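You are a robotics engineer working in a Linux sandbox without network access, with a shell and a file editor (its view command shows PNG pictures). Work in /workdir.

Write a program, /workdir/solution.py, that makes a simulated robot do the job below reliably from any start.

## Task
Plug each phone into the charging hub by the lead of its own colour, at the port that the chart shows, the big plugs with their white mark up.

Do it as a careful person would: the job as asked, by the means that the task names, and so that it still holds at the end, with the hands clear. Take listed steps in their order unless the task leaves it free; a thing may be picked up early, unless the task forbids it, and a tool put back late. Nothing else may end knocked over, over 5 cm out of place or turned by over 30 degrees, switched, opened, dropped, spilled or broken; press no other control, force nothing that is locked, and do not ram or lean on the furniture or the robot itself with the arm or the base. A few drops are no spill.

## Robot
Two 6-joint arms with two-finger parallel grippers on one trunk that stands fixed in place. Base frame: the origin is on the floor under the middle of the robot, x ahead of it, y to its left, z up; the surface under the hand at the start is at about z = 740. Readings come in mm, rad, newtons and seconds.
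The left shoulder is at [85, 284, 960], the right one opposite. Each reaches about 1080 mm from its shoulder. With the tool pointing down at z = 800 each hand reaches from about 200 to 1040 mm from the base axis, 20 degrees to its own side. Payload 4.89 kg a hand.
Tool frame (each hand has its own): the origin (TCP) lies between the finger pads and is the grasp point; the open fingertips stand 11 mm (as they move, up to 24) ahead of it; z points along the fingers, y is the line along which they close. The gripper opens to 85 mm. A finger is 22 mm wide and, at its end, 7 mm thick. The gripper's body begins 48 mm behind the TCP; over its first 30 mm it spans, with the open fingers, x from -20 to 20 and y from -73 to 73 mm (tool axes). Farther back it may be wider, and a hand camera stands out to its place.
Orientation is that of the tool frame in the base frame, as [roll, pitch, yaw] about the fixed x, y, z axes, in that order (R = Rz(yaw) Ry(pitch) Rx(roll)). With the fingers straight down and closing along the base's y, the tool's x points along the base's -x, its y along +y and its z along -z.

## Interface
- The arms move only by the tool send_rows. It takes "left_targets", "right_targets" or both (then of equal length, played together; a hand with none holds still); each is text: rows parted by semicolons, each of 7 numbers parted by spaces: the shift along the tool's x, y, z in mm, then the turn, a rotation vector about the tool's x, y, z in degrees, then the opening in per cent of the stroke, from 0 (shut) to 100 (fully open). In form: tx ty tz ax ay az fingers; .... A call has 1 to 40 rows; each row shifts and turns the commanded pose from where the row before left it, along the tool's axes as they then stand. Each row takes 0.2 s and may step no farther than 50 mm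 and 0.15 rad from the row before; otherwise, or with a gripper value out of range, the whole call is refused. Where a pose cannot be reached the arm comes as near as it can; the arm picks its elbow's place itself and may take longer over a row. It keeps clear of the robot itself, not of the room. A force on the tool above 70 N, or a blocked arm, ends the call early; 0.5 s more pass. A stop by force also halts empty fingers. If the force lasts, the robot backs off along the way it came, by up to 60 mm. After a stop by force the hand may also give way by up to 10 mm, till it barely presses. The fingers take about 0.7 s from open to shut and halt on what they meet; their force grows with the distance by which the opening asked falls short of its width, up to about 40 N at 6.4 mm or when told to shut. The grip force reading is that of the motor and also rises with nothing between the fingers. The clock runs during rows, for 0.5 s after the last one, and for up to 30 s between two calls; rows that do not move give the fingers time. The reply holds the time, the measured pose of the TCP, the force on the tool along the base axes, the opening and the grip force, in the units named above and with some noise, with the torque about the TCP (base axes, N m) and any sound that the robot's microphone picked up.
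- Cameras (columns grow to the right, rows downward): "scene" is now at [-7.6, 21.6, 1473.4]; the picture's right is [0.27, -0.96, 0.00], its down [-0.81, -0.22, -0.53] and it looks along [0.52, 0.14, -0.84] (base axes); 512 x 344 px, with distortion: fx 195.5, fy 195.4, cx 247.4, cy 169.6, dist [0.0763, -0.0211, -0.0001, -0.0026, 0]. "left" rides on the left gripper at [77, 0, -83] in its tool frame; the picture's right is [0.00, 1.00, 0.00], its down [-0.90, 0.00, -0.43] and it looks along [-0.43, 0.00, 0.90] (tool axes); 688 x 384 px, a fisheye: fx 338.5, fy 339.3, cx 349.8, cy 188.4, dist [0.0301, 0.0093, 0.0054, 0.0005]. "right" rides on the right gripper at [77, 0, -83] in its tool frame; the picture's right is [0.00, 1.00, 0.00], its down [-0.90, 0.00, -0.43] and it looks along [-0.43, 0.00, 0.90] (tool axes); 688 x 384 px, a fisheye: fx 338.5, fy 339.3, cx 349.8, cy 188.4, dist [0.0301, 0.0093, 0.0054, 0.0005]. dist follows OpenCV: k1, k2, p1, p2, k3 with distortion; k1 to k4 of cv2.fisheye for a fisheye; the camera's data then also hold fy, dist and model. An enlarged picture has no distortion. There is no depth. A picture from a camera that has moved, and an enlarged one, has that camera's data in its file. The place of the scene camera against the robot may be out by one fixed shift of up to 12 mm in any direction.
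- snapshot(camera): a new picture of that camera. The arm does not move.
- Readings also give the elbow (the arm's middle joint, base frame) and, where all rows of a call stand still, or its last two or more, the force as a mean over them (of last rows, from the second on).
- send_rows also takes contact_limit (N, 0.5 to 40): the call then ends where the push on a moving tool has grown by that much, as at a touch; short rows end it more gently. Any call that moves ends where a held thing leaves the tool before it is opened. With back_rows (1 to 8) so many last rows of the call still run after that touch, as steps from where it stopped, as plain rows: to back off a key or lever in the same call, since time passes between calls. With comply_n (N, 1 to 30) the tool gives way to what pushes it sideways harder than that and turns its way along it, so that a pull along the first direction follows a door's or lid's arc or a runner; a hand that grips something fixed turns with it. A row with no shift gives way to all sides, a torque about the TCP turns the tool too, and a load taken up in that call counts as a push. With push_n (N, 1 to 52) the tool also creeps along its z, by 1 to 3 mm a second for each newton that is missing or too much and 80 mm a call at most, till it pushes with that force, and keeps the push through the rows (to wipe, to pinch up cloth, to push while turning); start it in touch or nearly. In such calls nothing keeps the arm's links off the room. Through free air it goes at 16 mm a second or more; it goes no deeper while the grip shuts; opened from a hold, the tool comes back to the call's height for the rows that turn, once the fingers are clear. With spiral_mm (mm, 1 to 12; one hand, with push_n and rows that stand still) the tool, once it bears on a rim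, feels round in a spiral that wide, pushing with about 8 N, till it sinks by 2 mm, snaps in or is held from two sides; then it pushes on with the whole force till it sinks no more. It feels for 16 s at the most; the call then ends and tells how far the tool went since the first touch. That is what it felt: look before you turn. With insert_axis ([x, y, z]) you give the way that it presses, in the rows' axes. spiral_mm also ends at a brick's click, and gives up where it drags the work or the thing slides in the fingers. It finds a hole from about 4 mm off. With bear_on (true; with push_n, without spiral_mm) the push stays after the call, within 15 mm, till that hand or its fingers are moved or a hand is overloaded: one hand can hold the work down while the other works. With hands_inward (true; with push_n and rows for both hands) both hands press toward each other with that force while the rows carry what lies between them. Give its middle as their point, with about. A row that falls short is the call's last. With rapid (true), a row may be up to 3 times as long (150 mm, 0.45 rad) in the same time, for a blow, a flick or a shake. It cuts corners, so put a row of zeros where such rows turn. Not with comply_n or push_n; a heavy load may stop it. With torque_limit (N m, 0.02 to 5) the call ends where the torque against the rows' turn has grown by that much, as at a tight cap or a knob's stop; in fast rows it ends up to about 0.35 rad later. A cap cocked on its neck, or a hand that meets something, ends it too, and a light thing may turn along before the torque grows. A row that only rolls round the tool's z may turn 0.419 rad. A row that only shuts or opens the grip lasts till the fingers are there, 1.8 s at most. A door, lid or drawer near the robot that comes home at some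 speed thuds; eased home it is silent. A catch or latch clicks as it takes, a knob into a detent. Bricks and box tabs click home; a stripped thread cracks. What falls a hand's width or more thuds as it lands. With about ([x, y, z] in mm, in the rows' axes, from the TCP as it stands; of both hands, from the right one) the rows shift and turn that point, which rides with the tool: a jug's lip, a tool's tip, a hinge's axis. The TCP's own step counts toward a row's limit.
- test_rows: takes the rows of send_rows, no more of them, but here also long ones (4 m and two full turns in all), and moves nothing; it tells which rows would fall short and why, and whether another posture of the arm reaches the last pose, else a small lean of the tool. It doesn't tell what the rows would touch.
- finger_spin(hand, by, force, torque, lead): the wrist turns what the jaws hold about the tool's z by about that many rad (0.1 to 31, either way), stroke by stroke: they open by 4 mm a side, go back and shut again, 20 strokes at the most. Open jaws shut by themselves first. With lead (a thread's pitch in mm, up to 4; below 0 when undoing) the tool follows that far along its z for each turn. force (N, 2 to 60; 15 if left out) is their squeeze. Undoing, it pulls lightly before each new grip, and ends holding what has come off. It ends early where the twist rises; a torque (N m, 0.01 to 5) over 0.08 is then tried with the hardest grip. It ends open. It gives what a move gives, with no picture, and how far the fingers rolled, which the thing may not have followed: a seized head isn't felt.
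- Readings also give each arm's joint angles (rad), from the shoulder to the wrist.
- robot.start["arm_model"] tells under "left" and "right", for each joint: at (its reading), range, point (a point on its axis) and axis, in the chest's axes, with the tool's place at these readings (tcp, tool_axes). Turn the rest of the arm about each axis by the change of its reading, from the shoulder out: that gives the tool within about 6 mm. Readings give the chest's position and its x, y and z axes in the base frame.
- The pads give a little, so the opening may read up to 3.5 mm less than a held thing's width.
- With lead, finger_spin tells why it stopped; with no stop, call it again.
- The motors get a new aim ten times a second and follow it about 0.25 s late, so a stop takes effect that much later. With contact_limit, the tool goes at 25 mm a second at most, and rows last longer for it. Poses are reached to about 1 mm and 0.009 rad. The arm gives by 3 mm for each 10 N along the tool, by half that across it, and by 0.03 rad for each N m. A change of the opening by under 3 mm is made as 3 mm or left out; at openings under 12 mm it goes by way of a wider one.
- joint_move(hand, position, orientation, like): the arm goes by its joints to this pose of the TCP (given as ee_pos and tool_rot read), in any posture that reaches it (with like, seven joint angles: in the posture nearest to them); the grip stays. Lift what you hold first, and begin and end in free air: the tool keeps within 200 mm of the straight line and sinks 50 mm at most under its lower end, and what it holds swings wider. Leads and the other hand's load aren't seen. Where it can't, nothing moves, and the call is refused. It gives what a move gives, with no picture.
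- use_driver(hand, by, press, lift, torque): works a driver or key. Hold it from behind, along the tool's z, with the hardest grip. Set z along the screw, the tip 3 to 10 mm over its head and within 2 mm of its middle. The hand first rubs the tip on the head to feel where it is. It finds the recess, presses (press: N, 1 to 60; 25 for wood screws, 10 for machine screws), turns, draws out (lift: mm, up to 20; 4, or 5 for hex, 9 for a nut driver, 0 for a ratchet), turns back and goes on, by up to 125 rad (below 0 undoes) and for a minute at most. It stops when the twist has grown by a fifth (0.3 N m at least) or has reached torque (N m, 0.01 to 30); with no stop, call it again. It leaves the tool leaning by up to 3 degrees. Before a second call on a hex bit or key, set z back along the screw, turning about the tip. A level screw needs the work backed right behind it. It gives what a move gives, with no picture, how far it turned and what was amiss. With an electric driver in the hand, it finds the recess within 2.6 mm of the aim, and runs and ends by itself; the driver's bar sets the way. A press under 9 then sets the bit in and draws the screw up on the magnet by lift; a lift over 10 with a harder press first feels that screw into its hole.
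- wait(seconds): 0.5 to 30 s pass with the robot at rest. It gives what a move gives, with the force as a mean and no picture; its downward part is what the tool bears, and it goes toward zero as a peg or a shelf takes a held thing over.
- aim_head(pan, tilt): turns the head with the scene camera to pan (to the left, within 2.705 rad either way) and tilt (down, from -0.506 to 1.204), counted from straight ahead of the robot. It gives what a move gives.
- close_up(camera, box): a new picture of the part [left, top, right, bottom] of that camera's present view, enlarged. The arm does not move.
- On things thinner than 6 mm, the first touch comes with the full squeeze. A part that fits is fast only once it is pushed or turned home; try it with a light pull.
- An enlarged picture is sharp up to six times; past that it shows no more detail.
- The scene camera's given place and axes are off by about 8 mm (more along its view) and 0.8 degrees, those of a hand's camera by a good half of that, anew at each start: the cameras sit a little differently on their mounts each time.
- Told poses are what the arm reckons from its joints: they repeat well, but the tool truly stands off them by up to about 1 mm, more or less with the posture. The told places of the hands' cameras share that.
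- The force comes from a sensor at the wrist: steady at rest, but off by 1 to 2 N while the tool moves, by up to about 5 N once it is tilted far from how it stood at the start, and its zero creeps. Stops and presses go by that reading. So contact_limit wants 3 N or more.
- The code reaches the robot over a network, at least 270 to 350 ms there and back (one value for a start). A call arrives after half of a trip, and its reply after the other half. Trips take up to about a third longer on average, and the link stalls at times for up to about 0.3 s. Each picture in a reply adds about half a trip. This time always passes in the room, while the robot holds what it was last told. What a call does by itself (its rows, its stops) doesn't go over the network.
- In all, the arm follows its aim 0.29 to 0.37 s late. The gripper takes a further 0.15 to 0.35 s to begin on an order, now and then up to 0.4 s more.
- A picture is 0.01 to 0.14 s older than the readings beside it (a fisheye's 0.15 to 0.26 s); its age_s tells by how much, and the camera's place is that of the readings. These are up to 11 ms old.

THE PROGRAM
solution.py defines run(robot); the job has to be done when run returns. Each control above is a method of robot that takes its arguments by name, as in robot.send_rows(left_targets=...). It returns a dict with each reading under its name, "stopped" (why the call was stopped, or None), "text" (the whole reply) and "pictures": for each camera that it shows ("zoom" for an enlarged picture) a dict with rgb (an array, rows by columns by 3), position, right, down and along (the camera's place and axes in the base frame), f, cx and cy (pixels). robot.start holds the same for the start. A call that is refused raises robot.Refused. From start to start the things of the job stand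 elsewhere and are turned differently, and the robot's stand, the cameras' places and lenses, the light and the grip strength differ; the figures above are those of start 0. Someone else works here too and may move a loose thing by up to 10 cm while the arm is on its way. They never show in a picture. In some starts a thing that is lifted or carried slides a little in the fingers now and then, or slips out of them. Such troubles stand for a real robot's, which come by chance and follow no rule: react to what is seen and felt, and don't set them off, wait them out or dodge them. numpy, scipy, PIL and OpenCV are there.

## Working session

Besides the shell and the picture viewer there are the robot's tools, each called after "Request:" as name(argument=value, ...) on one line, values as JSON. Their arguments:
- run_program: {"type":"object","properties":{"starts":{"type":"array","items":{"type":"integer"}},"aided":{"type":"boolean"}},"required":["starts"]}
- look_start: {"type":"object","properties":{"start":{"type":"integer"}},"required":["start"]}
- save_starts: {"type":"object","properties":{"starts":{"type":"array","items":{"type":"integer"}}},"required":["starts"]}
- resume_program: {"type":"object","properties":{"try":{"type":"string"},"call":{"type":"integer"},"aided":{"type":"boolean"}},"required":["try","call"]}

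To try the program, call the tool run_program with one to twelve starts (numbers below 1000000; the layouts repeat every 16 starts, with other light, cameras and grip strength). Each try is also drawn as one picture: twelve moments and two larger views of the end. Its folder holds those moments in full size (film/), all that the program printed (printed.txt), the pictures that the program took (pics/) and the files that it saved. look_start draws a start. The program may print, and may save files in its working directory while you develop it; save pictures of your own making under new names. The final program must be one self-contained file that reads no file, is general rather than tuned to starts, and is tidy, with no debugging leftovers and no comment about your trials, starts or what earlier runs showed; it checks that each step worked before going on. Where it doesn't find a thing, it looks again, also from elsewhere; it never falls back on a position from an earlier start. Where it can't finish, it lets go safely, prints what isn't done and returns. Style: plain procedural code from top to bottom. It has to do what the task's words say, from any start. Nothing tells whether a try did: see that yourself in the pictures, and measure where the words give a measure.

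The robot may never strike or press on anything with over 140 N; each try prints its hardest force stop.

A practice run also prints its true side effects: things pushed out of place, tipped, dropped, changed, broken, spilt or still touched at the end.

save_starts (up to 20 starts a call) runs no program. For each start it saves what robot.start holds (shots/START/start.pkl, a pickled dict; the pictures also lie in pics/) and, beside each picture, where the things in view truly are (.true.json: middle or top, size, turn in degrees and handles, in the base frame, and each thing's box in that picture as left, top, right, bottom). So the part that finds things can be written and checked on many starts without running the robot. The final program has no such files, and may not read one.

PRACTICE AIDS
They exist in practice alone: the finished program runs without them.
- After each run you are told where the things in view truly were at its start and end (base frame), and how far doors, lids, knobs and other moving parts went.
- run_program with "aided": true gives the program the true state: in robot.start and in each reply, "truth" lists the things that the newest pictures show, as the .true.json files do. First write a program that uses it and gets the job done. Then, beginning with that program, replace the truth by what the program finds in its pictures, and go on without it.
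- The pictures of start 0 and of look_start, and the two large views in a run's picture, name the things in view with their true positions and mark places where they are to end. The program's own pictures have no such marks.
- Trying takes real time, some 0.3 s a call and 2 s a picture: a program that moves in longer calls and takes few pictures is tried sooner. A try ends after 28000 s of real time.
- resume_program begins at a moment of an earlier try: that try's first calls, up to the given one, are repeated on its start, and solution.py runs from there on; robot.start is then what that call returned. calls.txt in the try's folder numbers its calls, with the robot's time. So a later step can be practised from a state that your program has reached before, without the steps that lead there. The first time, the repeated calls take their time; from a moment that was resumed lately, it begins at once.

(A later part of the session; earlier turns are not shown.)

View /workdir/v/a.png

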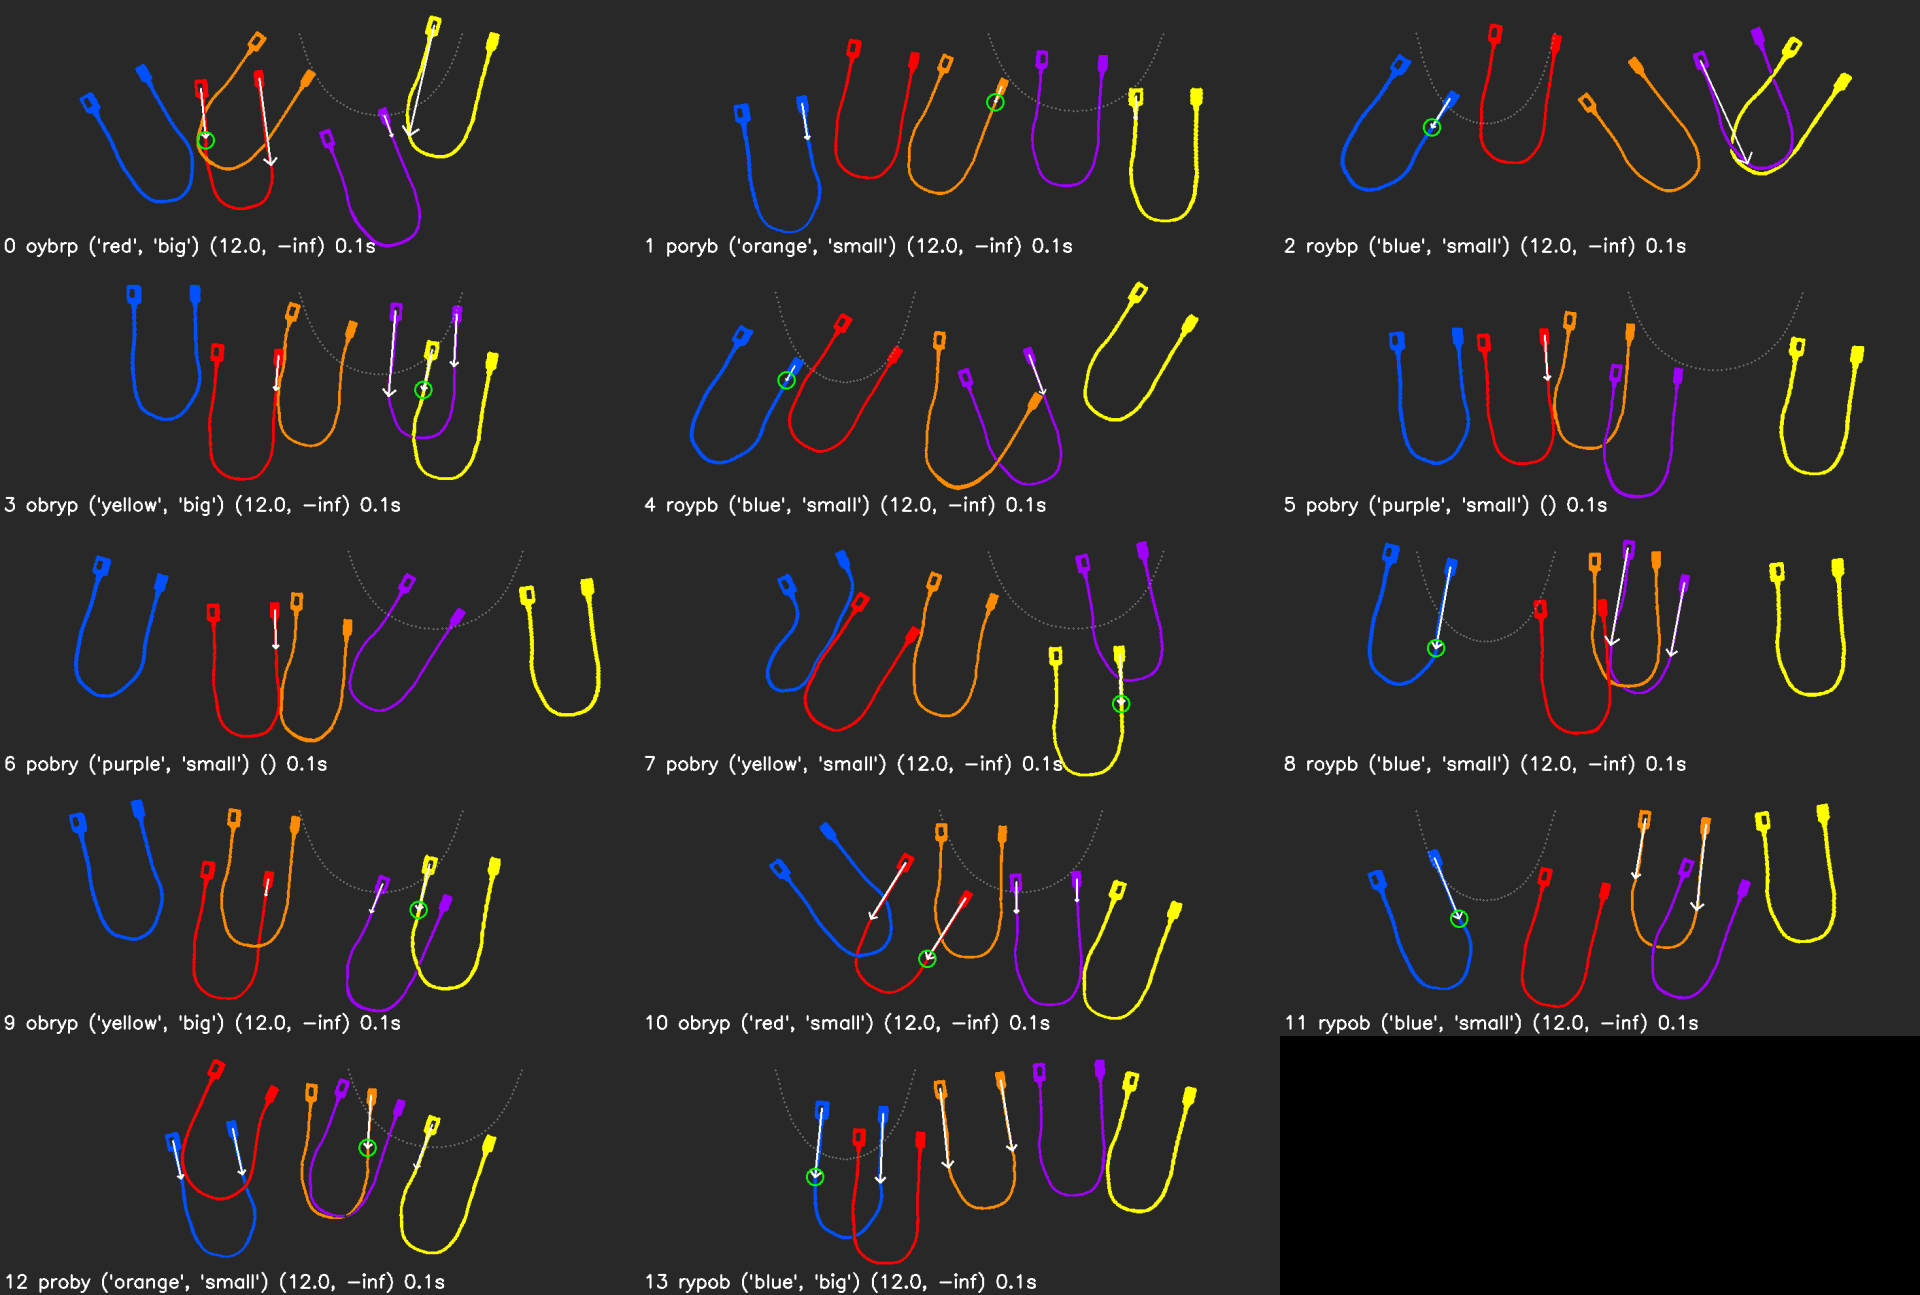

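```bash
cd /workdir && ls && wc -l src/*.py && cat src/h_plan.py
```

```text
__pycache__
base.py
base2.py
build.sh
c0.npy
cal.pkl
cal0.py
col.py
dev.txt
log.sh
m1.py
m2.py
m3.py
mont.py
mont2.py
pics
pics.py
runs
shots
solution.py
src
src_v009
start0
t1.py
t10.py
t11.py
t2.py
t3.py
t4.py
t5.py
t6.py
t7.py
t8.py
t9.py
tile.py
v
  130 src/a_head.py
  212 src/b_see.py
  195 src/c_plug.py
  137 src/d_move.py
  110 src/e_setup.py
  172 src/f_find.py
  187 src/g_work.py
  192 src/h_plan.py
   98 src/z_dev.py
 1433 total

# ---------------------------------------------------------------- the order of work

def finished_cord(job, colour):
    """Roughly where a lead's cord will lie once both of its plugs are in."""
    big, small = (to_frame(job["row"], job["sockets"][colour, kind][0])[1] for kind in PLUGS)
    share = np.linspace(0, 1, 60)
    depth = 35 + 0.85 * np.sqrt(max(CORD_LENGTH ** 2 - (big - small) ** 2, 0)) / 2 * np.sin(np.pi * share)
    left = big + (small - big) * (share - 0.5 * np.sin(2 * np.pi * share) / (2 * np.pi))
    return from_frame(job["row"], np.c_[-depth, left, 0 * share])


def covered_by(job, cord, pose, margin):
    """Whether a plug in this pose would lie under a finished cord, or between it and the sockets."""
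    ahead, aside, _ = to_frame((pose[0], job["row"][1]), cord).T
    return bool(((ahead < 13 + margin) & (abs(aside) < 15 + margin / 2)).any())


def way_back(job, plug):
    """Poses, 4 mm apart, for drawing a plug back along its own cord and on away from the sockets; and the cord's points."""
    plane, grid, labels, _ = job["map"]
    pose = job["loose"][plug]
    strand = [nudged(pose, [-back, 0, 0, 0, 0, 0]) for back in range(0, 21, 4)]
    strand += [place for place, _ in follow_cord(from_frame(plane, grid[labels == LABEL[plug[0]]]), 1.0, pose, 215)]
    way = [pose]
    for place in strand[1:]:
        if angles_of(job["row"][1].T @ place[1])[0] ** 2 > 55 ** 2 and len(way) > 15:
            break
        way.append(place)
    while len(way) < len(strand):
        heading = angles_of(job["row"][1].T @ way[-1][1])[0]
        way.append(nudged(way[-1], [-4, 0, 0, 0, 0, -0.12 * heading]))
    return way, np.array([place[0] for place in strand])


def crossed_at(strand, point):
    """Which point of a strand a crossing lies at, or None."""
    gaps = np.linalg.norm(strand - point, axis=1)
    return int(gaps.argmin()) if gaps.min() < 10 else None


def draw_plan(job, plug, crossings):
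    """How a plug can be drawn back, and for each lead how many steps of that way it has to go before that lead is done.

    It has to leave the ground that the lead's cord will close in, and get off that lead if it lies on it.
    Before its own lead is done, it has to come out from under the finished cords.
    """
    way, strand = way_back(job, plug)
    need, under = dict.fromkeys(COLOURS, 0), []
    for upper, lower, point in crossings:
        at = crossed_at(strand, point) if plug[0] in (upper, lower) else None
        if at is not None and plug[0] == lower:
            under.append(at)
        if at is not None and (plug[0] == upper or at > 3 and len(loose_kinds(job, upper)) < 2):
            need[lower] = max(need[lower], at + 9)
    for colour in COLOURS:
        cord = finished_cord(job, colour) if colour != plug[0] and (colour, "small") in job["sockets"] else None
        if cord is not None and covered_by(job, cord, way[0], 0):
            need[colour] = max(need[colour], 1 + max(i for i, pose in enumerate(way) if covered_by(job, cord, pose, 16)))
    farthest = sum(in_reach(way[0][0], pose[0]) for pose in way) - 1 if job["draws"][plug] < MOST_DRAWS else 0
    return {"way": way, "need": need, "under": under, "farthest": farthest}


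def order_cost(job, order, plans, nearness):
    """How much trouble it will be to do the leads in this order."""
    cost = sum(nearness[pair] for pair in combinations(order, 2))
    for plug, plan in plans.items():
        needs = [plan["need"][colour] for colour in (order[:order.index(plug[0]) + 1] if plug[0] in order else order)]
        steps = max([need for need in needs if need <= plan["farthest"]], default=0)
        cost += 60 * (steps > 0) + 4 * steps + 60 * any(at < steps for at in plan["under"])
        cost += 400 * sum(need > plan["farthest"] for need in needs)
    for place, colour in enumerate(order):
        setbacks = max(job["tries"][colour, kind] for kind in loose_kinds(job, colour)) // 3
        cost += place * (1000 * (len(loose_kinds(job, colour)) == 1) - 1200 * setbacks)
    return cost


def next_draw(job, order, plans):
    """A plug that has to be drawn back before the first lead of the order is done, and how; or None."""
    plane, grid, labels, _ = job["map"]
    due = [plug for plug, plan in plans.items() if 0 < plan["need"][order[0]] <= plan["farthest"]]
    if not due:
        return None
    plug = min(due, key=lambda plug: sum(at < plans[plug]["need"][order[0]] for at in plans[plug]["under"]))
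    plan = plans[plug]
    earlier = order[:order.index(plug[0]) + 1] if plug[0] in order else order
    least = max(plan["need"][colour] for colour in earlier if plan["need"][colour] <= plan["farthest"])
    room = cv2.distanceTransform(np.uint8((labels == 0) | (labels == LABEL[plug[0]])), cv2.DIST_L2, 5)
    steps = min(range(least, plan["farthest"] + 1), key=lambda i: i + 2 * max(14 - room_at(job, room, plan["way"][i]), 0))
    behind = max([4 * at + 15 for at in plan["under"] if 3 < at < least], default=-np.inf)
    return plug, plan["way"][steps], DRAW_HEIGHT, behind


def opens_cord(job, plug):
    """Whether the cord will pass the plug's mate on the proper side when the plug goes into its socket first.

    Crossing it over would twist the cord and roll the mate.
    """
    side = 1 if plug[1] == "big" else -1
    mate = job["loose"][mate_of(plug)]
    start, end = from_frame(job["sockets"][plug], [-70, 0, 0]), from_frame(mate, [-100, 70 * side, 0])
    return side * np.cross(unit((end - start) * [1, 1, 0]), mate[0] - start)[2] > 22


def next_of_lead(job, colour):
    """The plug of a lead to move next, and where to lay it if not into its socket."""
    plugs = [(colour, kind) for kind in PLUGS if (colour, kind) in job["loose"]]
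    if len(plugs) == 1:
        return plugs[0],
    big, small = plugs
    crossed = to_frame(job["sockets"][big], job["sockets"][small][0])[1] > 0
    for plug in sorted(plugs if crossed else plugs[::-1], key=lambda plug: job["tries"][plug] // 3):
        if opens_cord(job, plug) and (plug == big or not crossed or job["tries"][big] > 2):
            return plug,
    places = {plug: free_place(job, plug, job["loose"][plug][0], [job["loose"][mate_of(plug)][0], job["sockets"][mate_of(plug)][0]])
              for plug in plugs}
    costs = {plug: place[0] + 100 * job["tries"][plug] + 200 * (plug == big) for plug, place in places.items() if place}
    if not costs:
        return big,
    plug = min(costs, key=costs.get)
    return plug, places[plug][1]


def next_step(job):
    """What to do next, as the arguments for handle; None if no plug is left to try.

    The leads are done from the top of the heap down, each with nothing lying on it and no plug in its way.
    """
    plane, grid, labels, _ = job["map"]
    colours = [colour for colour in COLOURS if (colour, "small") in job["sockets"]
               and any(plug[0] == colour for plug in job["loose"])
               and all(job["tries"][colour, kind] < MOST_TRIES for kind in loose_kinds(job, colour))]
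    if not colours:
        return None
    crossings = cord_crossings(labels, from_frame(plane, grid))
    plans = {plug: draw_plan(job, plug, crossings) for plug in job["loose"]}
    nearness = Counter()
    for (plug, pose), later in product(job["loose"].items(), colours):
        gaps = np.linalg.norm(from_frame(plane, grid[labels == LABEL[later]]) - pose[0], axis=1)
        nearness[plug[0], later] += 80 / (1 + (gaps.min(initial=1000) / 20) ** 6)
    order = min(permutations(colours), key=lambda order: order_cost(job, order, plans, nearness))
    return next_draw(job, order, plans) or next_of_lead(job, order[0])


def check_seated(job):
    """Look again at the seated plugs that the work since may have pulled at."""
    job["heard"].discard("pop")
    for plug in sorted(job["unchecked"], key=lambda plug: (job["seated"][plug] != job["working"], job["sockets"][plug][0][1])):
        if not is_seated(job, job["seated"][plug], plug):
            del job["seated"][plug]
    job["unchecked"] = set()


def plug_all(job):
    hand = "right"
    for _ in range(MOST_STEPS):
        if "pop" in job["heard"] or len(job["seated"]) == len(job["sockets"]):
            check_seated(job)
        if len(job["seated"]) == len(job["sockets"]):
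            return
        survey(job, hand)
        step = next_step(job)
        if step is None:
            job["searches"] += 1
            if job["searches"] > len(SURVEY_SHIFTS):
                break
        else:
            job["draws" if len(step) > 2 else "tries"][step[0]] += 1
            hand = handle(job, *step)
    check_seated(job)


def run(robot):
    job = new_job(robot)
    try:
        for hand in HANDS:
            park(job, hand)
        find_hub(job)
        for hand in HANDS:
            glyphs = calibrate(job, hand)
        find_phones(job)
        park(job, job["working"])
        find_ports(job, glyphs)
        plug_all(job)
    except (Stuck, robot.Refused) as reason:
        print("Stopped:", reason)
        if job["working"]:
            let_go(job, job["working"])
    if job["working"]:
        park(job, job["working"])
    missing = [f"{kind} {colour}" for colour in COLOURS for kind in PLUGS if (colour, kind) not in job["seated"]]
    print("Not plugged in: " + ", ".join(missing) if missing else "All ten plugs are in.")
```

```bash
cd /workdir && cat src/a_head.py src/d_move.py src/e_setup.py
```

```text
"""Plug each phone into the charging hub by the lead of its own colour.

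The chart is read with the head camera. Each hand camera is calibrated on the
numbers on the hub. Then the plugs are moved one at a time: look at the socket,
look at the plug, grip it, carry it, measure it in the fingers, push it home.

Lengths are in mm and angles in degrees. A pose is a pair (point, axes), with
the axes as columns. A plug's x axis runs toward its tongue and its z axis
through the white mark. The row frame has its origin on the mat under the
hub's middle socket, x into the sockets and y to the left.
"""
from collections import Counter
from itertools import combinations, permutations, product

import cv2
import numpy as np
from scipy.ndimage import binary_fill_holes, binary_opening, label as label_parts, map_coordinates
from scipy.optimize import least_squares, linear_sum_assignment
from scipy.spatial.distance import cdist
from scipy.spatial.transform import Rotation

HANDS = ("left", "right")
SIDE = {"left": 1, "right": -1}
UP = np.array([0.0, 0.0, 1.0])
FINGERS_DOWN = np.diag([-1.0, 1.0, -1.0])
TIP_AHEAD = 23.8          # fingertips ahead of the TCP, nearly shut
FINGER_WIDTH = 22.0
FINGER_THICKNESS = 7.0
STROKE = 85.0
ARM_AXIS = np.array([60.0, 420.0, 0.0])
REACH = (310.0, 880.0)    # least and most, from an arm's first axis
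TRUNK_CLEARANCE = 270.0
PARKING = np.array([420.0, 520.0, 1060.0])
TRAVEL_HEIGHT = 85.0      # of the fingertips over the mat
CARRY_HEIGHT = 60.0
DRAW_HEIGHT = 12.0
GRIP_BACK = {"big": 2.0, "small": 2.5}  # the pads' middle behind the plug's

SEATED_GAP = 1.8          # at most, between a seated plug's body and the socket's face
MOST_TRIES = 9            # at one plug
MOST_DRAWS = 3
MOST_STEPS = 60

# Where a plug is aimed in turn, to the left of and above the socket's middle.
AIMS = ((0, 0.4), (0, 1.4), (0, -0.9), (1.3, 0.4), (-1.3, 0.4))
SURVEY_SHIFTS = ((0, 0, 0), (-40, 120, 20), (-40, -120, 20), (40, 0, -40))

# Yaw and pitch of the tool, and the camera's distance from the hub's numbers.
CALIBRATION_VIEWS = ((0, 5, 260), (30, 20, 220), (25, 42, 200), (0, 45, 190), (-30, 25, 220), (-25, 0, 230),
                     (0, 25, 200), (15, 5, 240), (-20, 42, 220), (0, 15, 280))

# Hue from, hue to, least saturation.
COLOURS = {"red": (-25, 15, 0.45), "orange": (15, 38, 0.58), "yellow": (38, 70, 0.45),
           "blue": (195, 245, 0.42), "purple": (250, 310, 0.30)}
LABEL = {name: i + 1 for i, name in enumerate(COLOURS)}
MAT_TINT = np.array([0.70, 1.0, 0.81])
MAT_HEIGHT = 740.0

HUB_HEIGHT = 56.4
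PORT_PITCH = 36.0
DIGITS_BEHIND = 17.5      # numbers on the hub's top, behind its face
DIGITS_SPAN = 143.6       # from the middle of the first number to that of the last
SOCKET_HEIGHT = 32.0
PHONE_TOP = 37.8
PHONE_HALF = (71.0, 35.0)

# Half sizes of the body, length of the tongue, half sizes of the tongue and of the socket's rim.
PLUGS = {"big": {"half": np.array([13.0, 8.5, 4.55]), "tongue": 9.0, "blade": (6.0, 2.2), "rim": (7.0, 3.15)},
         "small": {"half": np.array([12.0, 6.5, 4.05]), "tongue": 6.6, "blade": (4.15, 1.3), "rim": (5.15, 2.25)}}
MATE = {"big": "small", "small": "big"}
EDGE_RADIUS = 2.1
SLEEVE = (9.0, 3.43, 2.6)  # length and radii of the sleeve behind the body
CORD_RADIUS = 2.0
CORD_LENGTH = 370.0
MARK_HALF = (6.05, 3.03)
OUTLINE_STEP = 0.5


# ---------------------------------------------------------------- geometry

def axes_of(yaw=0.0, pitch=0.0, roll=0.0):
    """Axes whose x is turned left by yaw and raised by pitch."""
    return Rotation.from_euler("ZYX", [yaw, -pitch, roll], degrees=True).as_matrix()


def angles_of(axes):
    yaw, pitch, roll = Rotation.from_matrix(axes).as_euler("ZYX", degrees=True)
    return yaw, -pitch, roll


def wrapped(angle):
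    return (angle + 180.0) % 360.0 - 180.0


def unit(vector):
    return vector / np.linalg.norm(vector)


def chained(outer, inner):
    return outer[0] + outer[1] @ inner[0], outer[1] @ inner[1]


def inverse(pose):
    return -pose[1].T @ pose[0], pose[1].T


def level(pose):
    return pose[0], axes_of(angles_of(pose[1])[0])


def from_frame(pose, points):
    return pose[0] + np.asarray(points, float) @ pose[1].T


def to_frame(pose, points):
    return (np.asarray(points, float) - pose[0]) @ pose[1]


def nudged(pose, change):
    """The pose shifted and turned (rotation vector, degrees) along its own axes."""
    turn = Rotation.from_rotvec(change[3:6], degrees=True).as_matrix()
    return chained(pose, (np.asarray(change[:3], float), turn))


def grid_of(half_x, half_y, step):
    """Plane coordinates of a picture that has x upward and y to the left."""
    x = -np.arange(-round(half_x / step), round(half_x / step) + 1) * step
    y = -np.arange(-round(half_y / step), round(half_y / step) + 1) * step
    return np.stack(np.broadcast_arrays(x[:, None], y[None, :], 0.0), axis=-1)


# ---------------------------------------------------------------- moving and looking

class Stuck(Exception):
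    """The job cannot go on."""


def tool_pose(readings, hand):
    return np.array(readings[hand + "_ee_pos"], float), Rotation.from_euler("xyz", readings[hand + "_tool_rot"]).as_matrix()


def between(start, end, share):
    turn = Rotation.from_matrix(start[1].T @ end[1]).as_rotvec(degrees=True)
    return nudged(start, share * np.r_[to_frame(start, end[0]), turn])


def tool_at(hold, depth):
    """The tool's pose with the fingertips this far below a point of a lead."""
    return chained(hold, (UP * (TIP_AHEAD - depth), FINGERS_DOWN))


def rows_text(path, opening):
    rows = [[*to_frame(a, b[0]), *Rotation.from_matrix(a[1].T @ b[1]).as_rotvec(degrees=True), opening]
            for a, b in zip(path, path[1:])]
    return ";".join(" ".join(f"{number:.4f}" for number in row) for row in rows)


def keep_reply(job, reply):
    job["readings"] = reply
    for line in reply["text"].splitlines():
        if line.startswith("heard:"):
            job["heard"] |= {sound for sound in ("snap", "pop") if sound in line}


def move(job, hand, goals, opening=None, step=40.0, rest=2, **limits):
    """Take the TCP through the goals on straight lines. Gives the reason if it was stopped."""
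    if opening is not None:
        job["opening"][hand] = 100 * opening / STROKE
    path = [job["aim"][hand]]
    for goal in goals:
        start = path[-1]
        turn = Rotation.from_matrix(start[1].T @ goal[1]).magnitude()
        count = int(max(np.linalg.norm(goal[0] - start[0]) / step, turn / 0.12)) + 1
        path += [between(start, goal, (i + 1) / count) for i in range(count)]
    path += [path[-1]] * rest
    for first in range(0, len(path) - 1, 40):
        part = path[first:first + 41]
        keep_reply(job, job["robot"].send_rows(**{hand + "_targets": rows_text(part, job["opening"][hand])}, **limits))
        reached = tool_pose(job["readings"], hand)
        if job["readings"]["stopped"]:
            line = [between(a, b, share) for a, b in zip(part, part[1:]) for share in np.linspace(0, 1, 41)]
            job["aim"][hand] = min(line, key=lambda pose: np.linalg.norm(pose[0] - reached[0]) + 30 * np.linalg.norm(pose[1] - reached[1]))
            return job["readings"]["stopped"]
        job["aim"][hand] = part[-1]
    if np.linalg.norm(job["readings"][hand + "_ft_force"]) < 4:
        job["aim"][hand] = between(path[-1], reached, 0.3)
    return None


def raised(pose, height):
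    return np.array([*pose[0][:2], max(pose[0][2], height)]), pose[1]


def travel(job, hand, goal, opening=None):
    """Take the empty hand to a pose, well above everything on the table."""
    if job["working"] not in (None, hand):
        park(job, job["working"])
    job["working"] = hand
    height = job["row"][0][2] + TRAVEL_HEIGHT + TIP_AHEAD
    start = job["aim"][hand]
    if start[0][2] < height - 5 and np.linalg.norm((goal[0] - start[0])[:2]) > 10:
        move(job, hand, [raised(start, height)], rest=0)
    stop = move(job, hand, [raised(goal, height), goal], opening)
    miss = np.linalg.norm(tool_pose(job["readings"], hand)[0] - goal[0])
    if stop or miss > 8:
        job["aim"][hand] = tool_pose(job["readings"], hand)
    return not stop and miss <= 8


def park(job, hand):
    travel(job, hand, (PARKING * [1, SIDE[hand], 1], FINGERS_DOWN), STROKE)
    job["working"] = None


def strain(hand, point):
    """How near the arm comes to the ends of its reach with the hand over a point; above 1 is out of reach."""
    radius = np.linalg.norm((point - ARM_AXIS * [1, SIDE[hand], 1])[:2])
    return max(REACH[0] / radius, radius / REACH[1], TRUNK_CLEARANCE / max(point[0], 1))


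def in_reach(*points):
    return any(all(strain(hand, point) < 1 for point in points) for hand in HANDS)


def best_hand(job, *poses):
    """The hand that is best placed to hold a plug in these poses, one after the other."""
    hands = sorted(HANDS, key=lambda hand: sorted((strain(hand, pose[0]) for pose in poses), reverse=True))
    for hand in hands:
        path = [job["aim"][hand], (poses[0][0] + 150 * UP, FINGERS_DOWN), *(tool_at(level(pose), 0) for pose in poses)]
        if "fall short" not in job["robot"].test_rows(**{hand + "_targets": rows_text(path, 100)})["text"]:
            return hand
    return hands[0]


def put_camera(job, hand, point, yaw=0.0, pitch=0.0):
    """Bring the hand's camera to a point, with the fingers open and leaning forward by pitch."""
    axes = job["row"][1] @ axes_of(yaw, pitch) @ FINGERS_DOWN
    return travel(job, hand, (point - axes @ job["camera"][hand][0], axes), STROKE)


def enlarge(job, camera, box):
    reply = job["robot"].close_up(camera=camera, box=[int(edge) for edge in box])
    return view_of(reply["pictures"]["zoom"], job["mount"][camera])


def look(job, hand, point, half):
    """An enlarged view from the hand's camera of what lies within half of a point."""
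    lens = job["robot"].start["pictures"][hand]
    ray = to_frame(nudged(chained(tool_pose(job["readings"], hand), job["camera"][hand]), job["mount"][hand]), point)
    angle = np.arccos(unit(ray)[2])
    middle = lens["f"] * angle * (1 + lens["dist"][0] * angle ** 2) * unit(ray[:2]) + [lens["cx"], lens["cy"]]
    size = np.array(lens["rgb"].shape[1::-1])
    reach = min(lens["f"] * np.arctan(half / np.linalg.norm(ray)), size.min() / 2)
    middle = np.clip(middle, reach, size - reach)
    return enlarge(job, hand, [*(middle - reach), *(middle + reach)])


def new_job(robot):
    start = robot.start
    return {"robot": robot, "readings": start, "heard": set(), "working": None,
            "row": (np.array([600.0, 0.0, MAT_HEIGHT]), np.eye(3)),
            "aim": {hand: tool_pose(start, hand) for hand in HANDS},
            "opening": dict.fromkeys(HANDS, 100.0),
            "camera": {hand: chained(inverse(tool_pose(start, hand)), camera_pose(start["pictures"][hand])) for hand in HANDS},
            "mount": {camera: np.zeros(6) for camera in ("scene", *HANDS)},
            "sockets": {}, "measured": {}, "seated": {}, "unchecked": set(), "loose": {}, "pushed": set(),
            "tries": Counter(), "draws": Counter(), "refused": {}, "missed": [], "searches": 0}

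# ---------------------------------------------------------------- getting to know the table

def head_view(job, pan, tilt, box):
    """An enlarged view from the head; the box is in focal lengths from the picture's middle."""
    keep_reply(job, job["robot"].aim_head(pan=pan, tilt=tilt))
    lens = job["robot"].start["pictures"]["scene"]
    return enlarge(job, "scene", np.array(box) * lens["f"] + [lens["cx"], lens["cy"]] * 2)


def digits_plane(row):
    return nudged(row, [DIGITS_BEHIND, 0, HUB_HEIGHT, 0, 0, 0])


def row_under(digits):
    return nudged(digits, [-DIGITS_BEHIND, 0, -HUB_HEIGHT, 0, 0, 0])


def find_hub(job):
    """Rough pose of the row frame, from the head."""
    for pan, tilt in ((0, 0.9), (0.3, 0.85), (-0.3, 0.85), (0, 0.7), (0, 1.1)):
        view = head_view(job, pan, tilt, [-0.62, -0.5, 0.62, 0.35])
        digits = find_digits(view, digits_plane(job["row"]), (220, 400), range(-24, 25, 4))
        if digits is not None:
            job["row"] = row_under(digits)
            return
    raise Stuck("the hub was not found")


def calibrate(job, hand):
    """Find how the hand's camera sits on its mount, and the row frame. Gives the shapes of the hub's numbers."""
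    views, sightings, feet, glyphs = [], [], [], None
    for yaw, pitch, distance in CALIBRATION_VIEWS:
        plane = digits_plane(job["row"])
        put_camera(job, hand, plane[0] + plane[1] @ axes_of(yaw, pitch + 12) @ UP * distance, yaw, pitch)
        view = look(job, hand, plane[0], 135)
        plane = find_digits(view, plane, (40, 45), range(-6, 7, 2))
        digits = plane and hub_digits(view, plane)
        if not digits:
            continue
        if not views:
            job["row"], glyphs = row_under(plane), [glyph for _, _, glyph in digits]
        views.append(view)
        sightings.append(np.array([middle for middle, _, _ in digits]))
        feet.append(np.array([foot for _, foot, _ in digits]))
        if len(views) >= 6:
            mount, middles, misfit = fit_mount(views, sightings)
            if misfit < 0.3:
                job["mount"][hand] = mount
                corrected = [dict(view, pose=nudged(view["told"], mount)) for view in views]
                ends = [crossing(corrected, [ray_point(old, new, points[i]) for old, new, points in zip(views, corrected, feet)])[0]
                        for i in (0, 4)]
                left = ends[0] - ends[1]
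                job["row"] = row_under((middles.mean(axis=0), axes_of(np.degrees(np.arctan2(-left[0], left[1])))))
                return glyphs
    raise Stuck(f"the {hand} camera could not be calibrated on the hub")


def ray_point(old, new, point):
    """Where a point that was found in a view lies once that view's pose is corrected."""
    return from_frame(new["pose"], to_frame(old["pose"], point))


def find_ports(job, glyphs):
    """Read the chart and note which socket of the hub each big plug belongs in."""
    head = job["robot"].start["pictures"]["scene"]["position"]
    for behind, height, half in ((200, 150, 0.33), (200, 170, 0.25), (250, 150, 0.42), (150, 120, 0.3), (300, 200, 0.5)):
        ray = from_frame(job["row"], [behind, 0, height]) - head
        pan, tilt = np.arctan2(ray[1], ray[0]), np.arctan2(-ray[2], np.hypot(ray[0], ray[1]))
        ports = read_chart(head_view(job, float(pan), float(tilt), np.array([-1, -0.68, 1, 0.68]) * half), glyphs)
        if ports:
            print("Chart:", ", ".join(f"{colour} {port + 1}" for colour, port in ports.items()))
            for colour, port in ports.items():
                job["sockets"][colour, "big"] = nudged(job["row"], [0, (2 - port) * PORT_PITCH, SOCKET_HEIGHT, 0, 0, 0])
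            return
    raise Stuck("the chart could not be read")


def find_phones(job):
    """Note the socket of each colour's phone."""
    for hand, left, height in (("right", -230, 330), ("left", 190, 330), ("left", 0, 400), ("left", 330, 380), ("right", -330, 380)):
        put_camera(job, hand, from_frame(job["row"], [-20, left, height]))
        view = look(job, hand, from_frame(job["row"], [60, left, PHONE_TOP]), 190)
        for colour in COLOURS:
            socket = job["sockets"].get((colour, "small")) or find_phone(view, colour, job["row"])
            if socket is not None:
                job["sockets"][colour, "small"] = socket
        if all((colour, "small") in job["sockets"] for colour in COLOURS):
            return


def measure_socket(job, hand, plug):
    """Exact pose of a plug's socket as this hand sees it, or None."""
    if (hand, plug) in job["measured"]:
        return job["measured"][hand, plug]
    socket = job["sockets"][plug]
    views, rims = [], []
    for offset in ([-125, 40, 150], [-125, -40, 150], [-140, 0, 130], [-110, 65, 160], [-110, -65, 160]):
        put_camera(job, hand, from_frame(socket, offset), pitch=12)
        view = look(job, hand, socket[0], 28)
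        rim = find_rim(view, socket, plug[1], 9)
        for other, other_rim in zip(views, rims):
            point, miss = crossing([view, other], [rim, other_rim]) if rim is not None else (None, np.inf)
            if miss < 0.5 and np.linalg.norm(point - socket[0]) < 8:
                job["measured"][hand, plug] = point, socket[1]
                return point, socket[1]
        if rim is not None:
            views.append(view)
            rims.append(rim)
    return None
```

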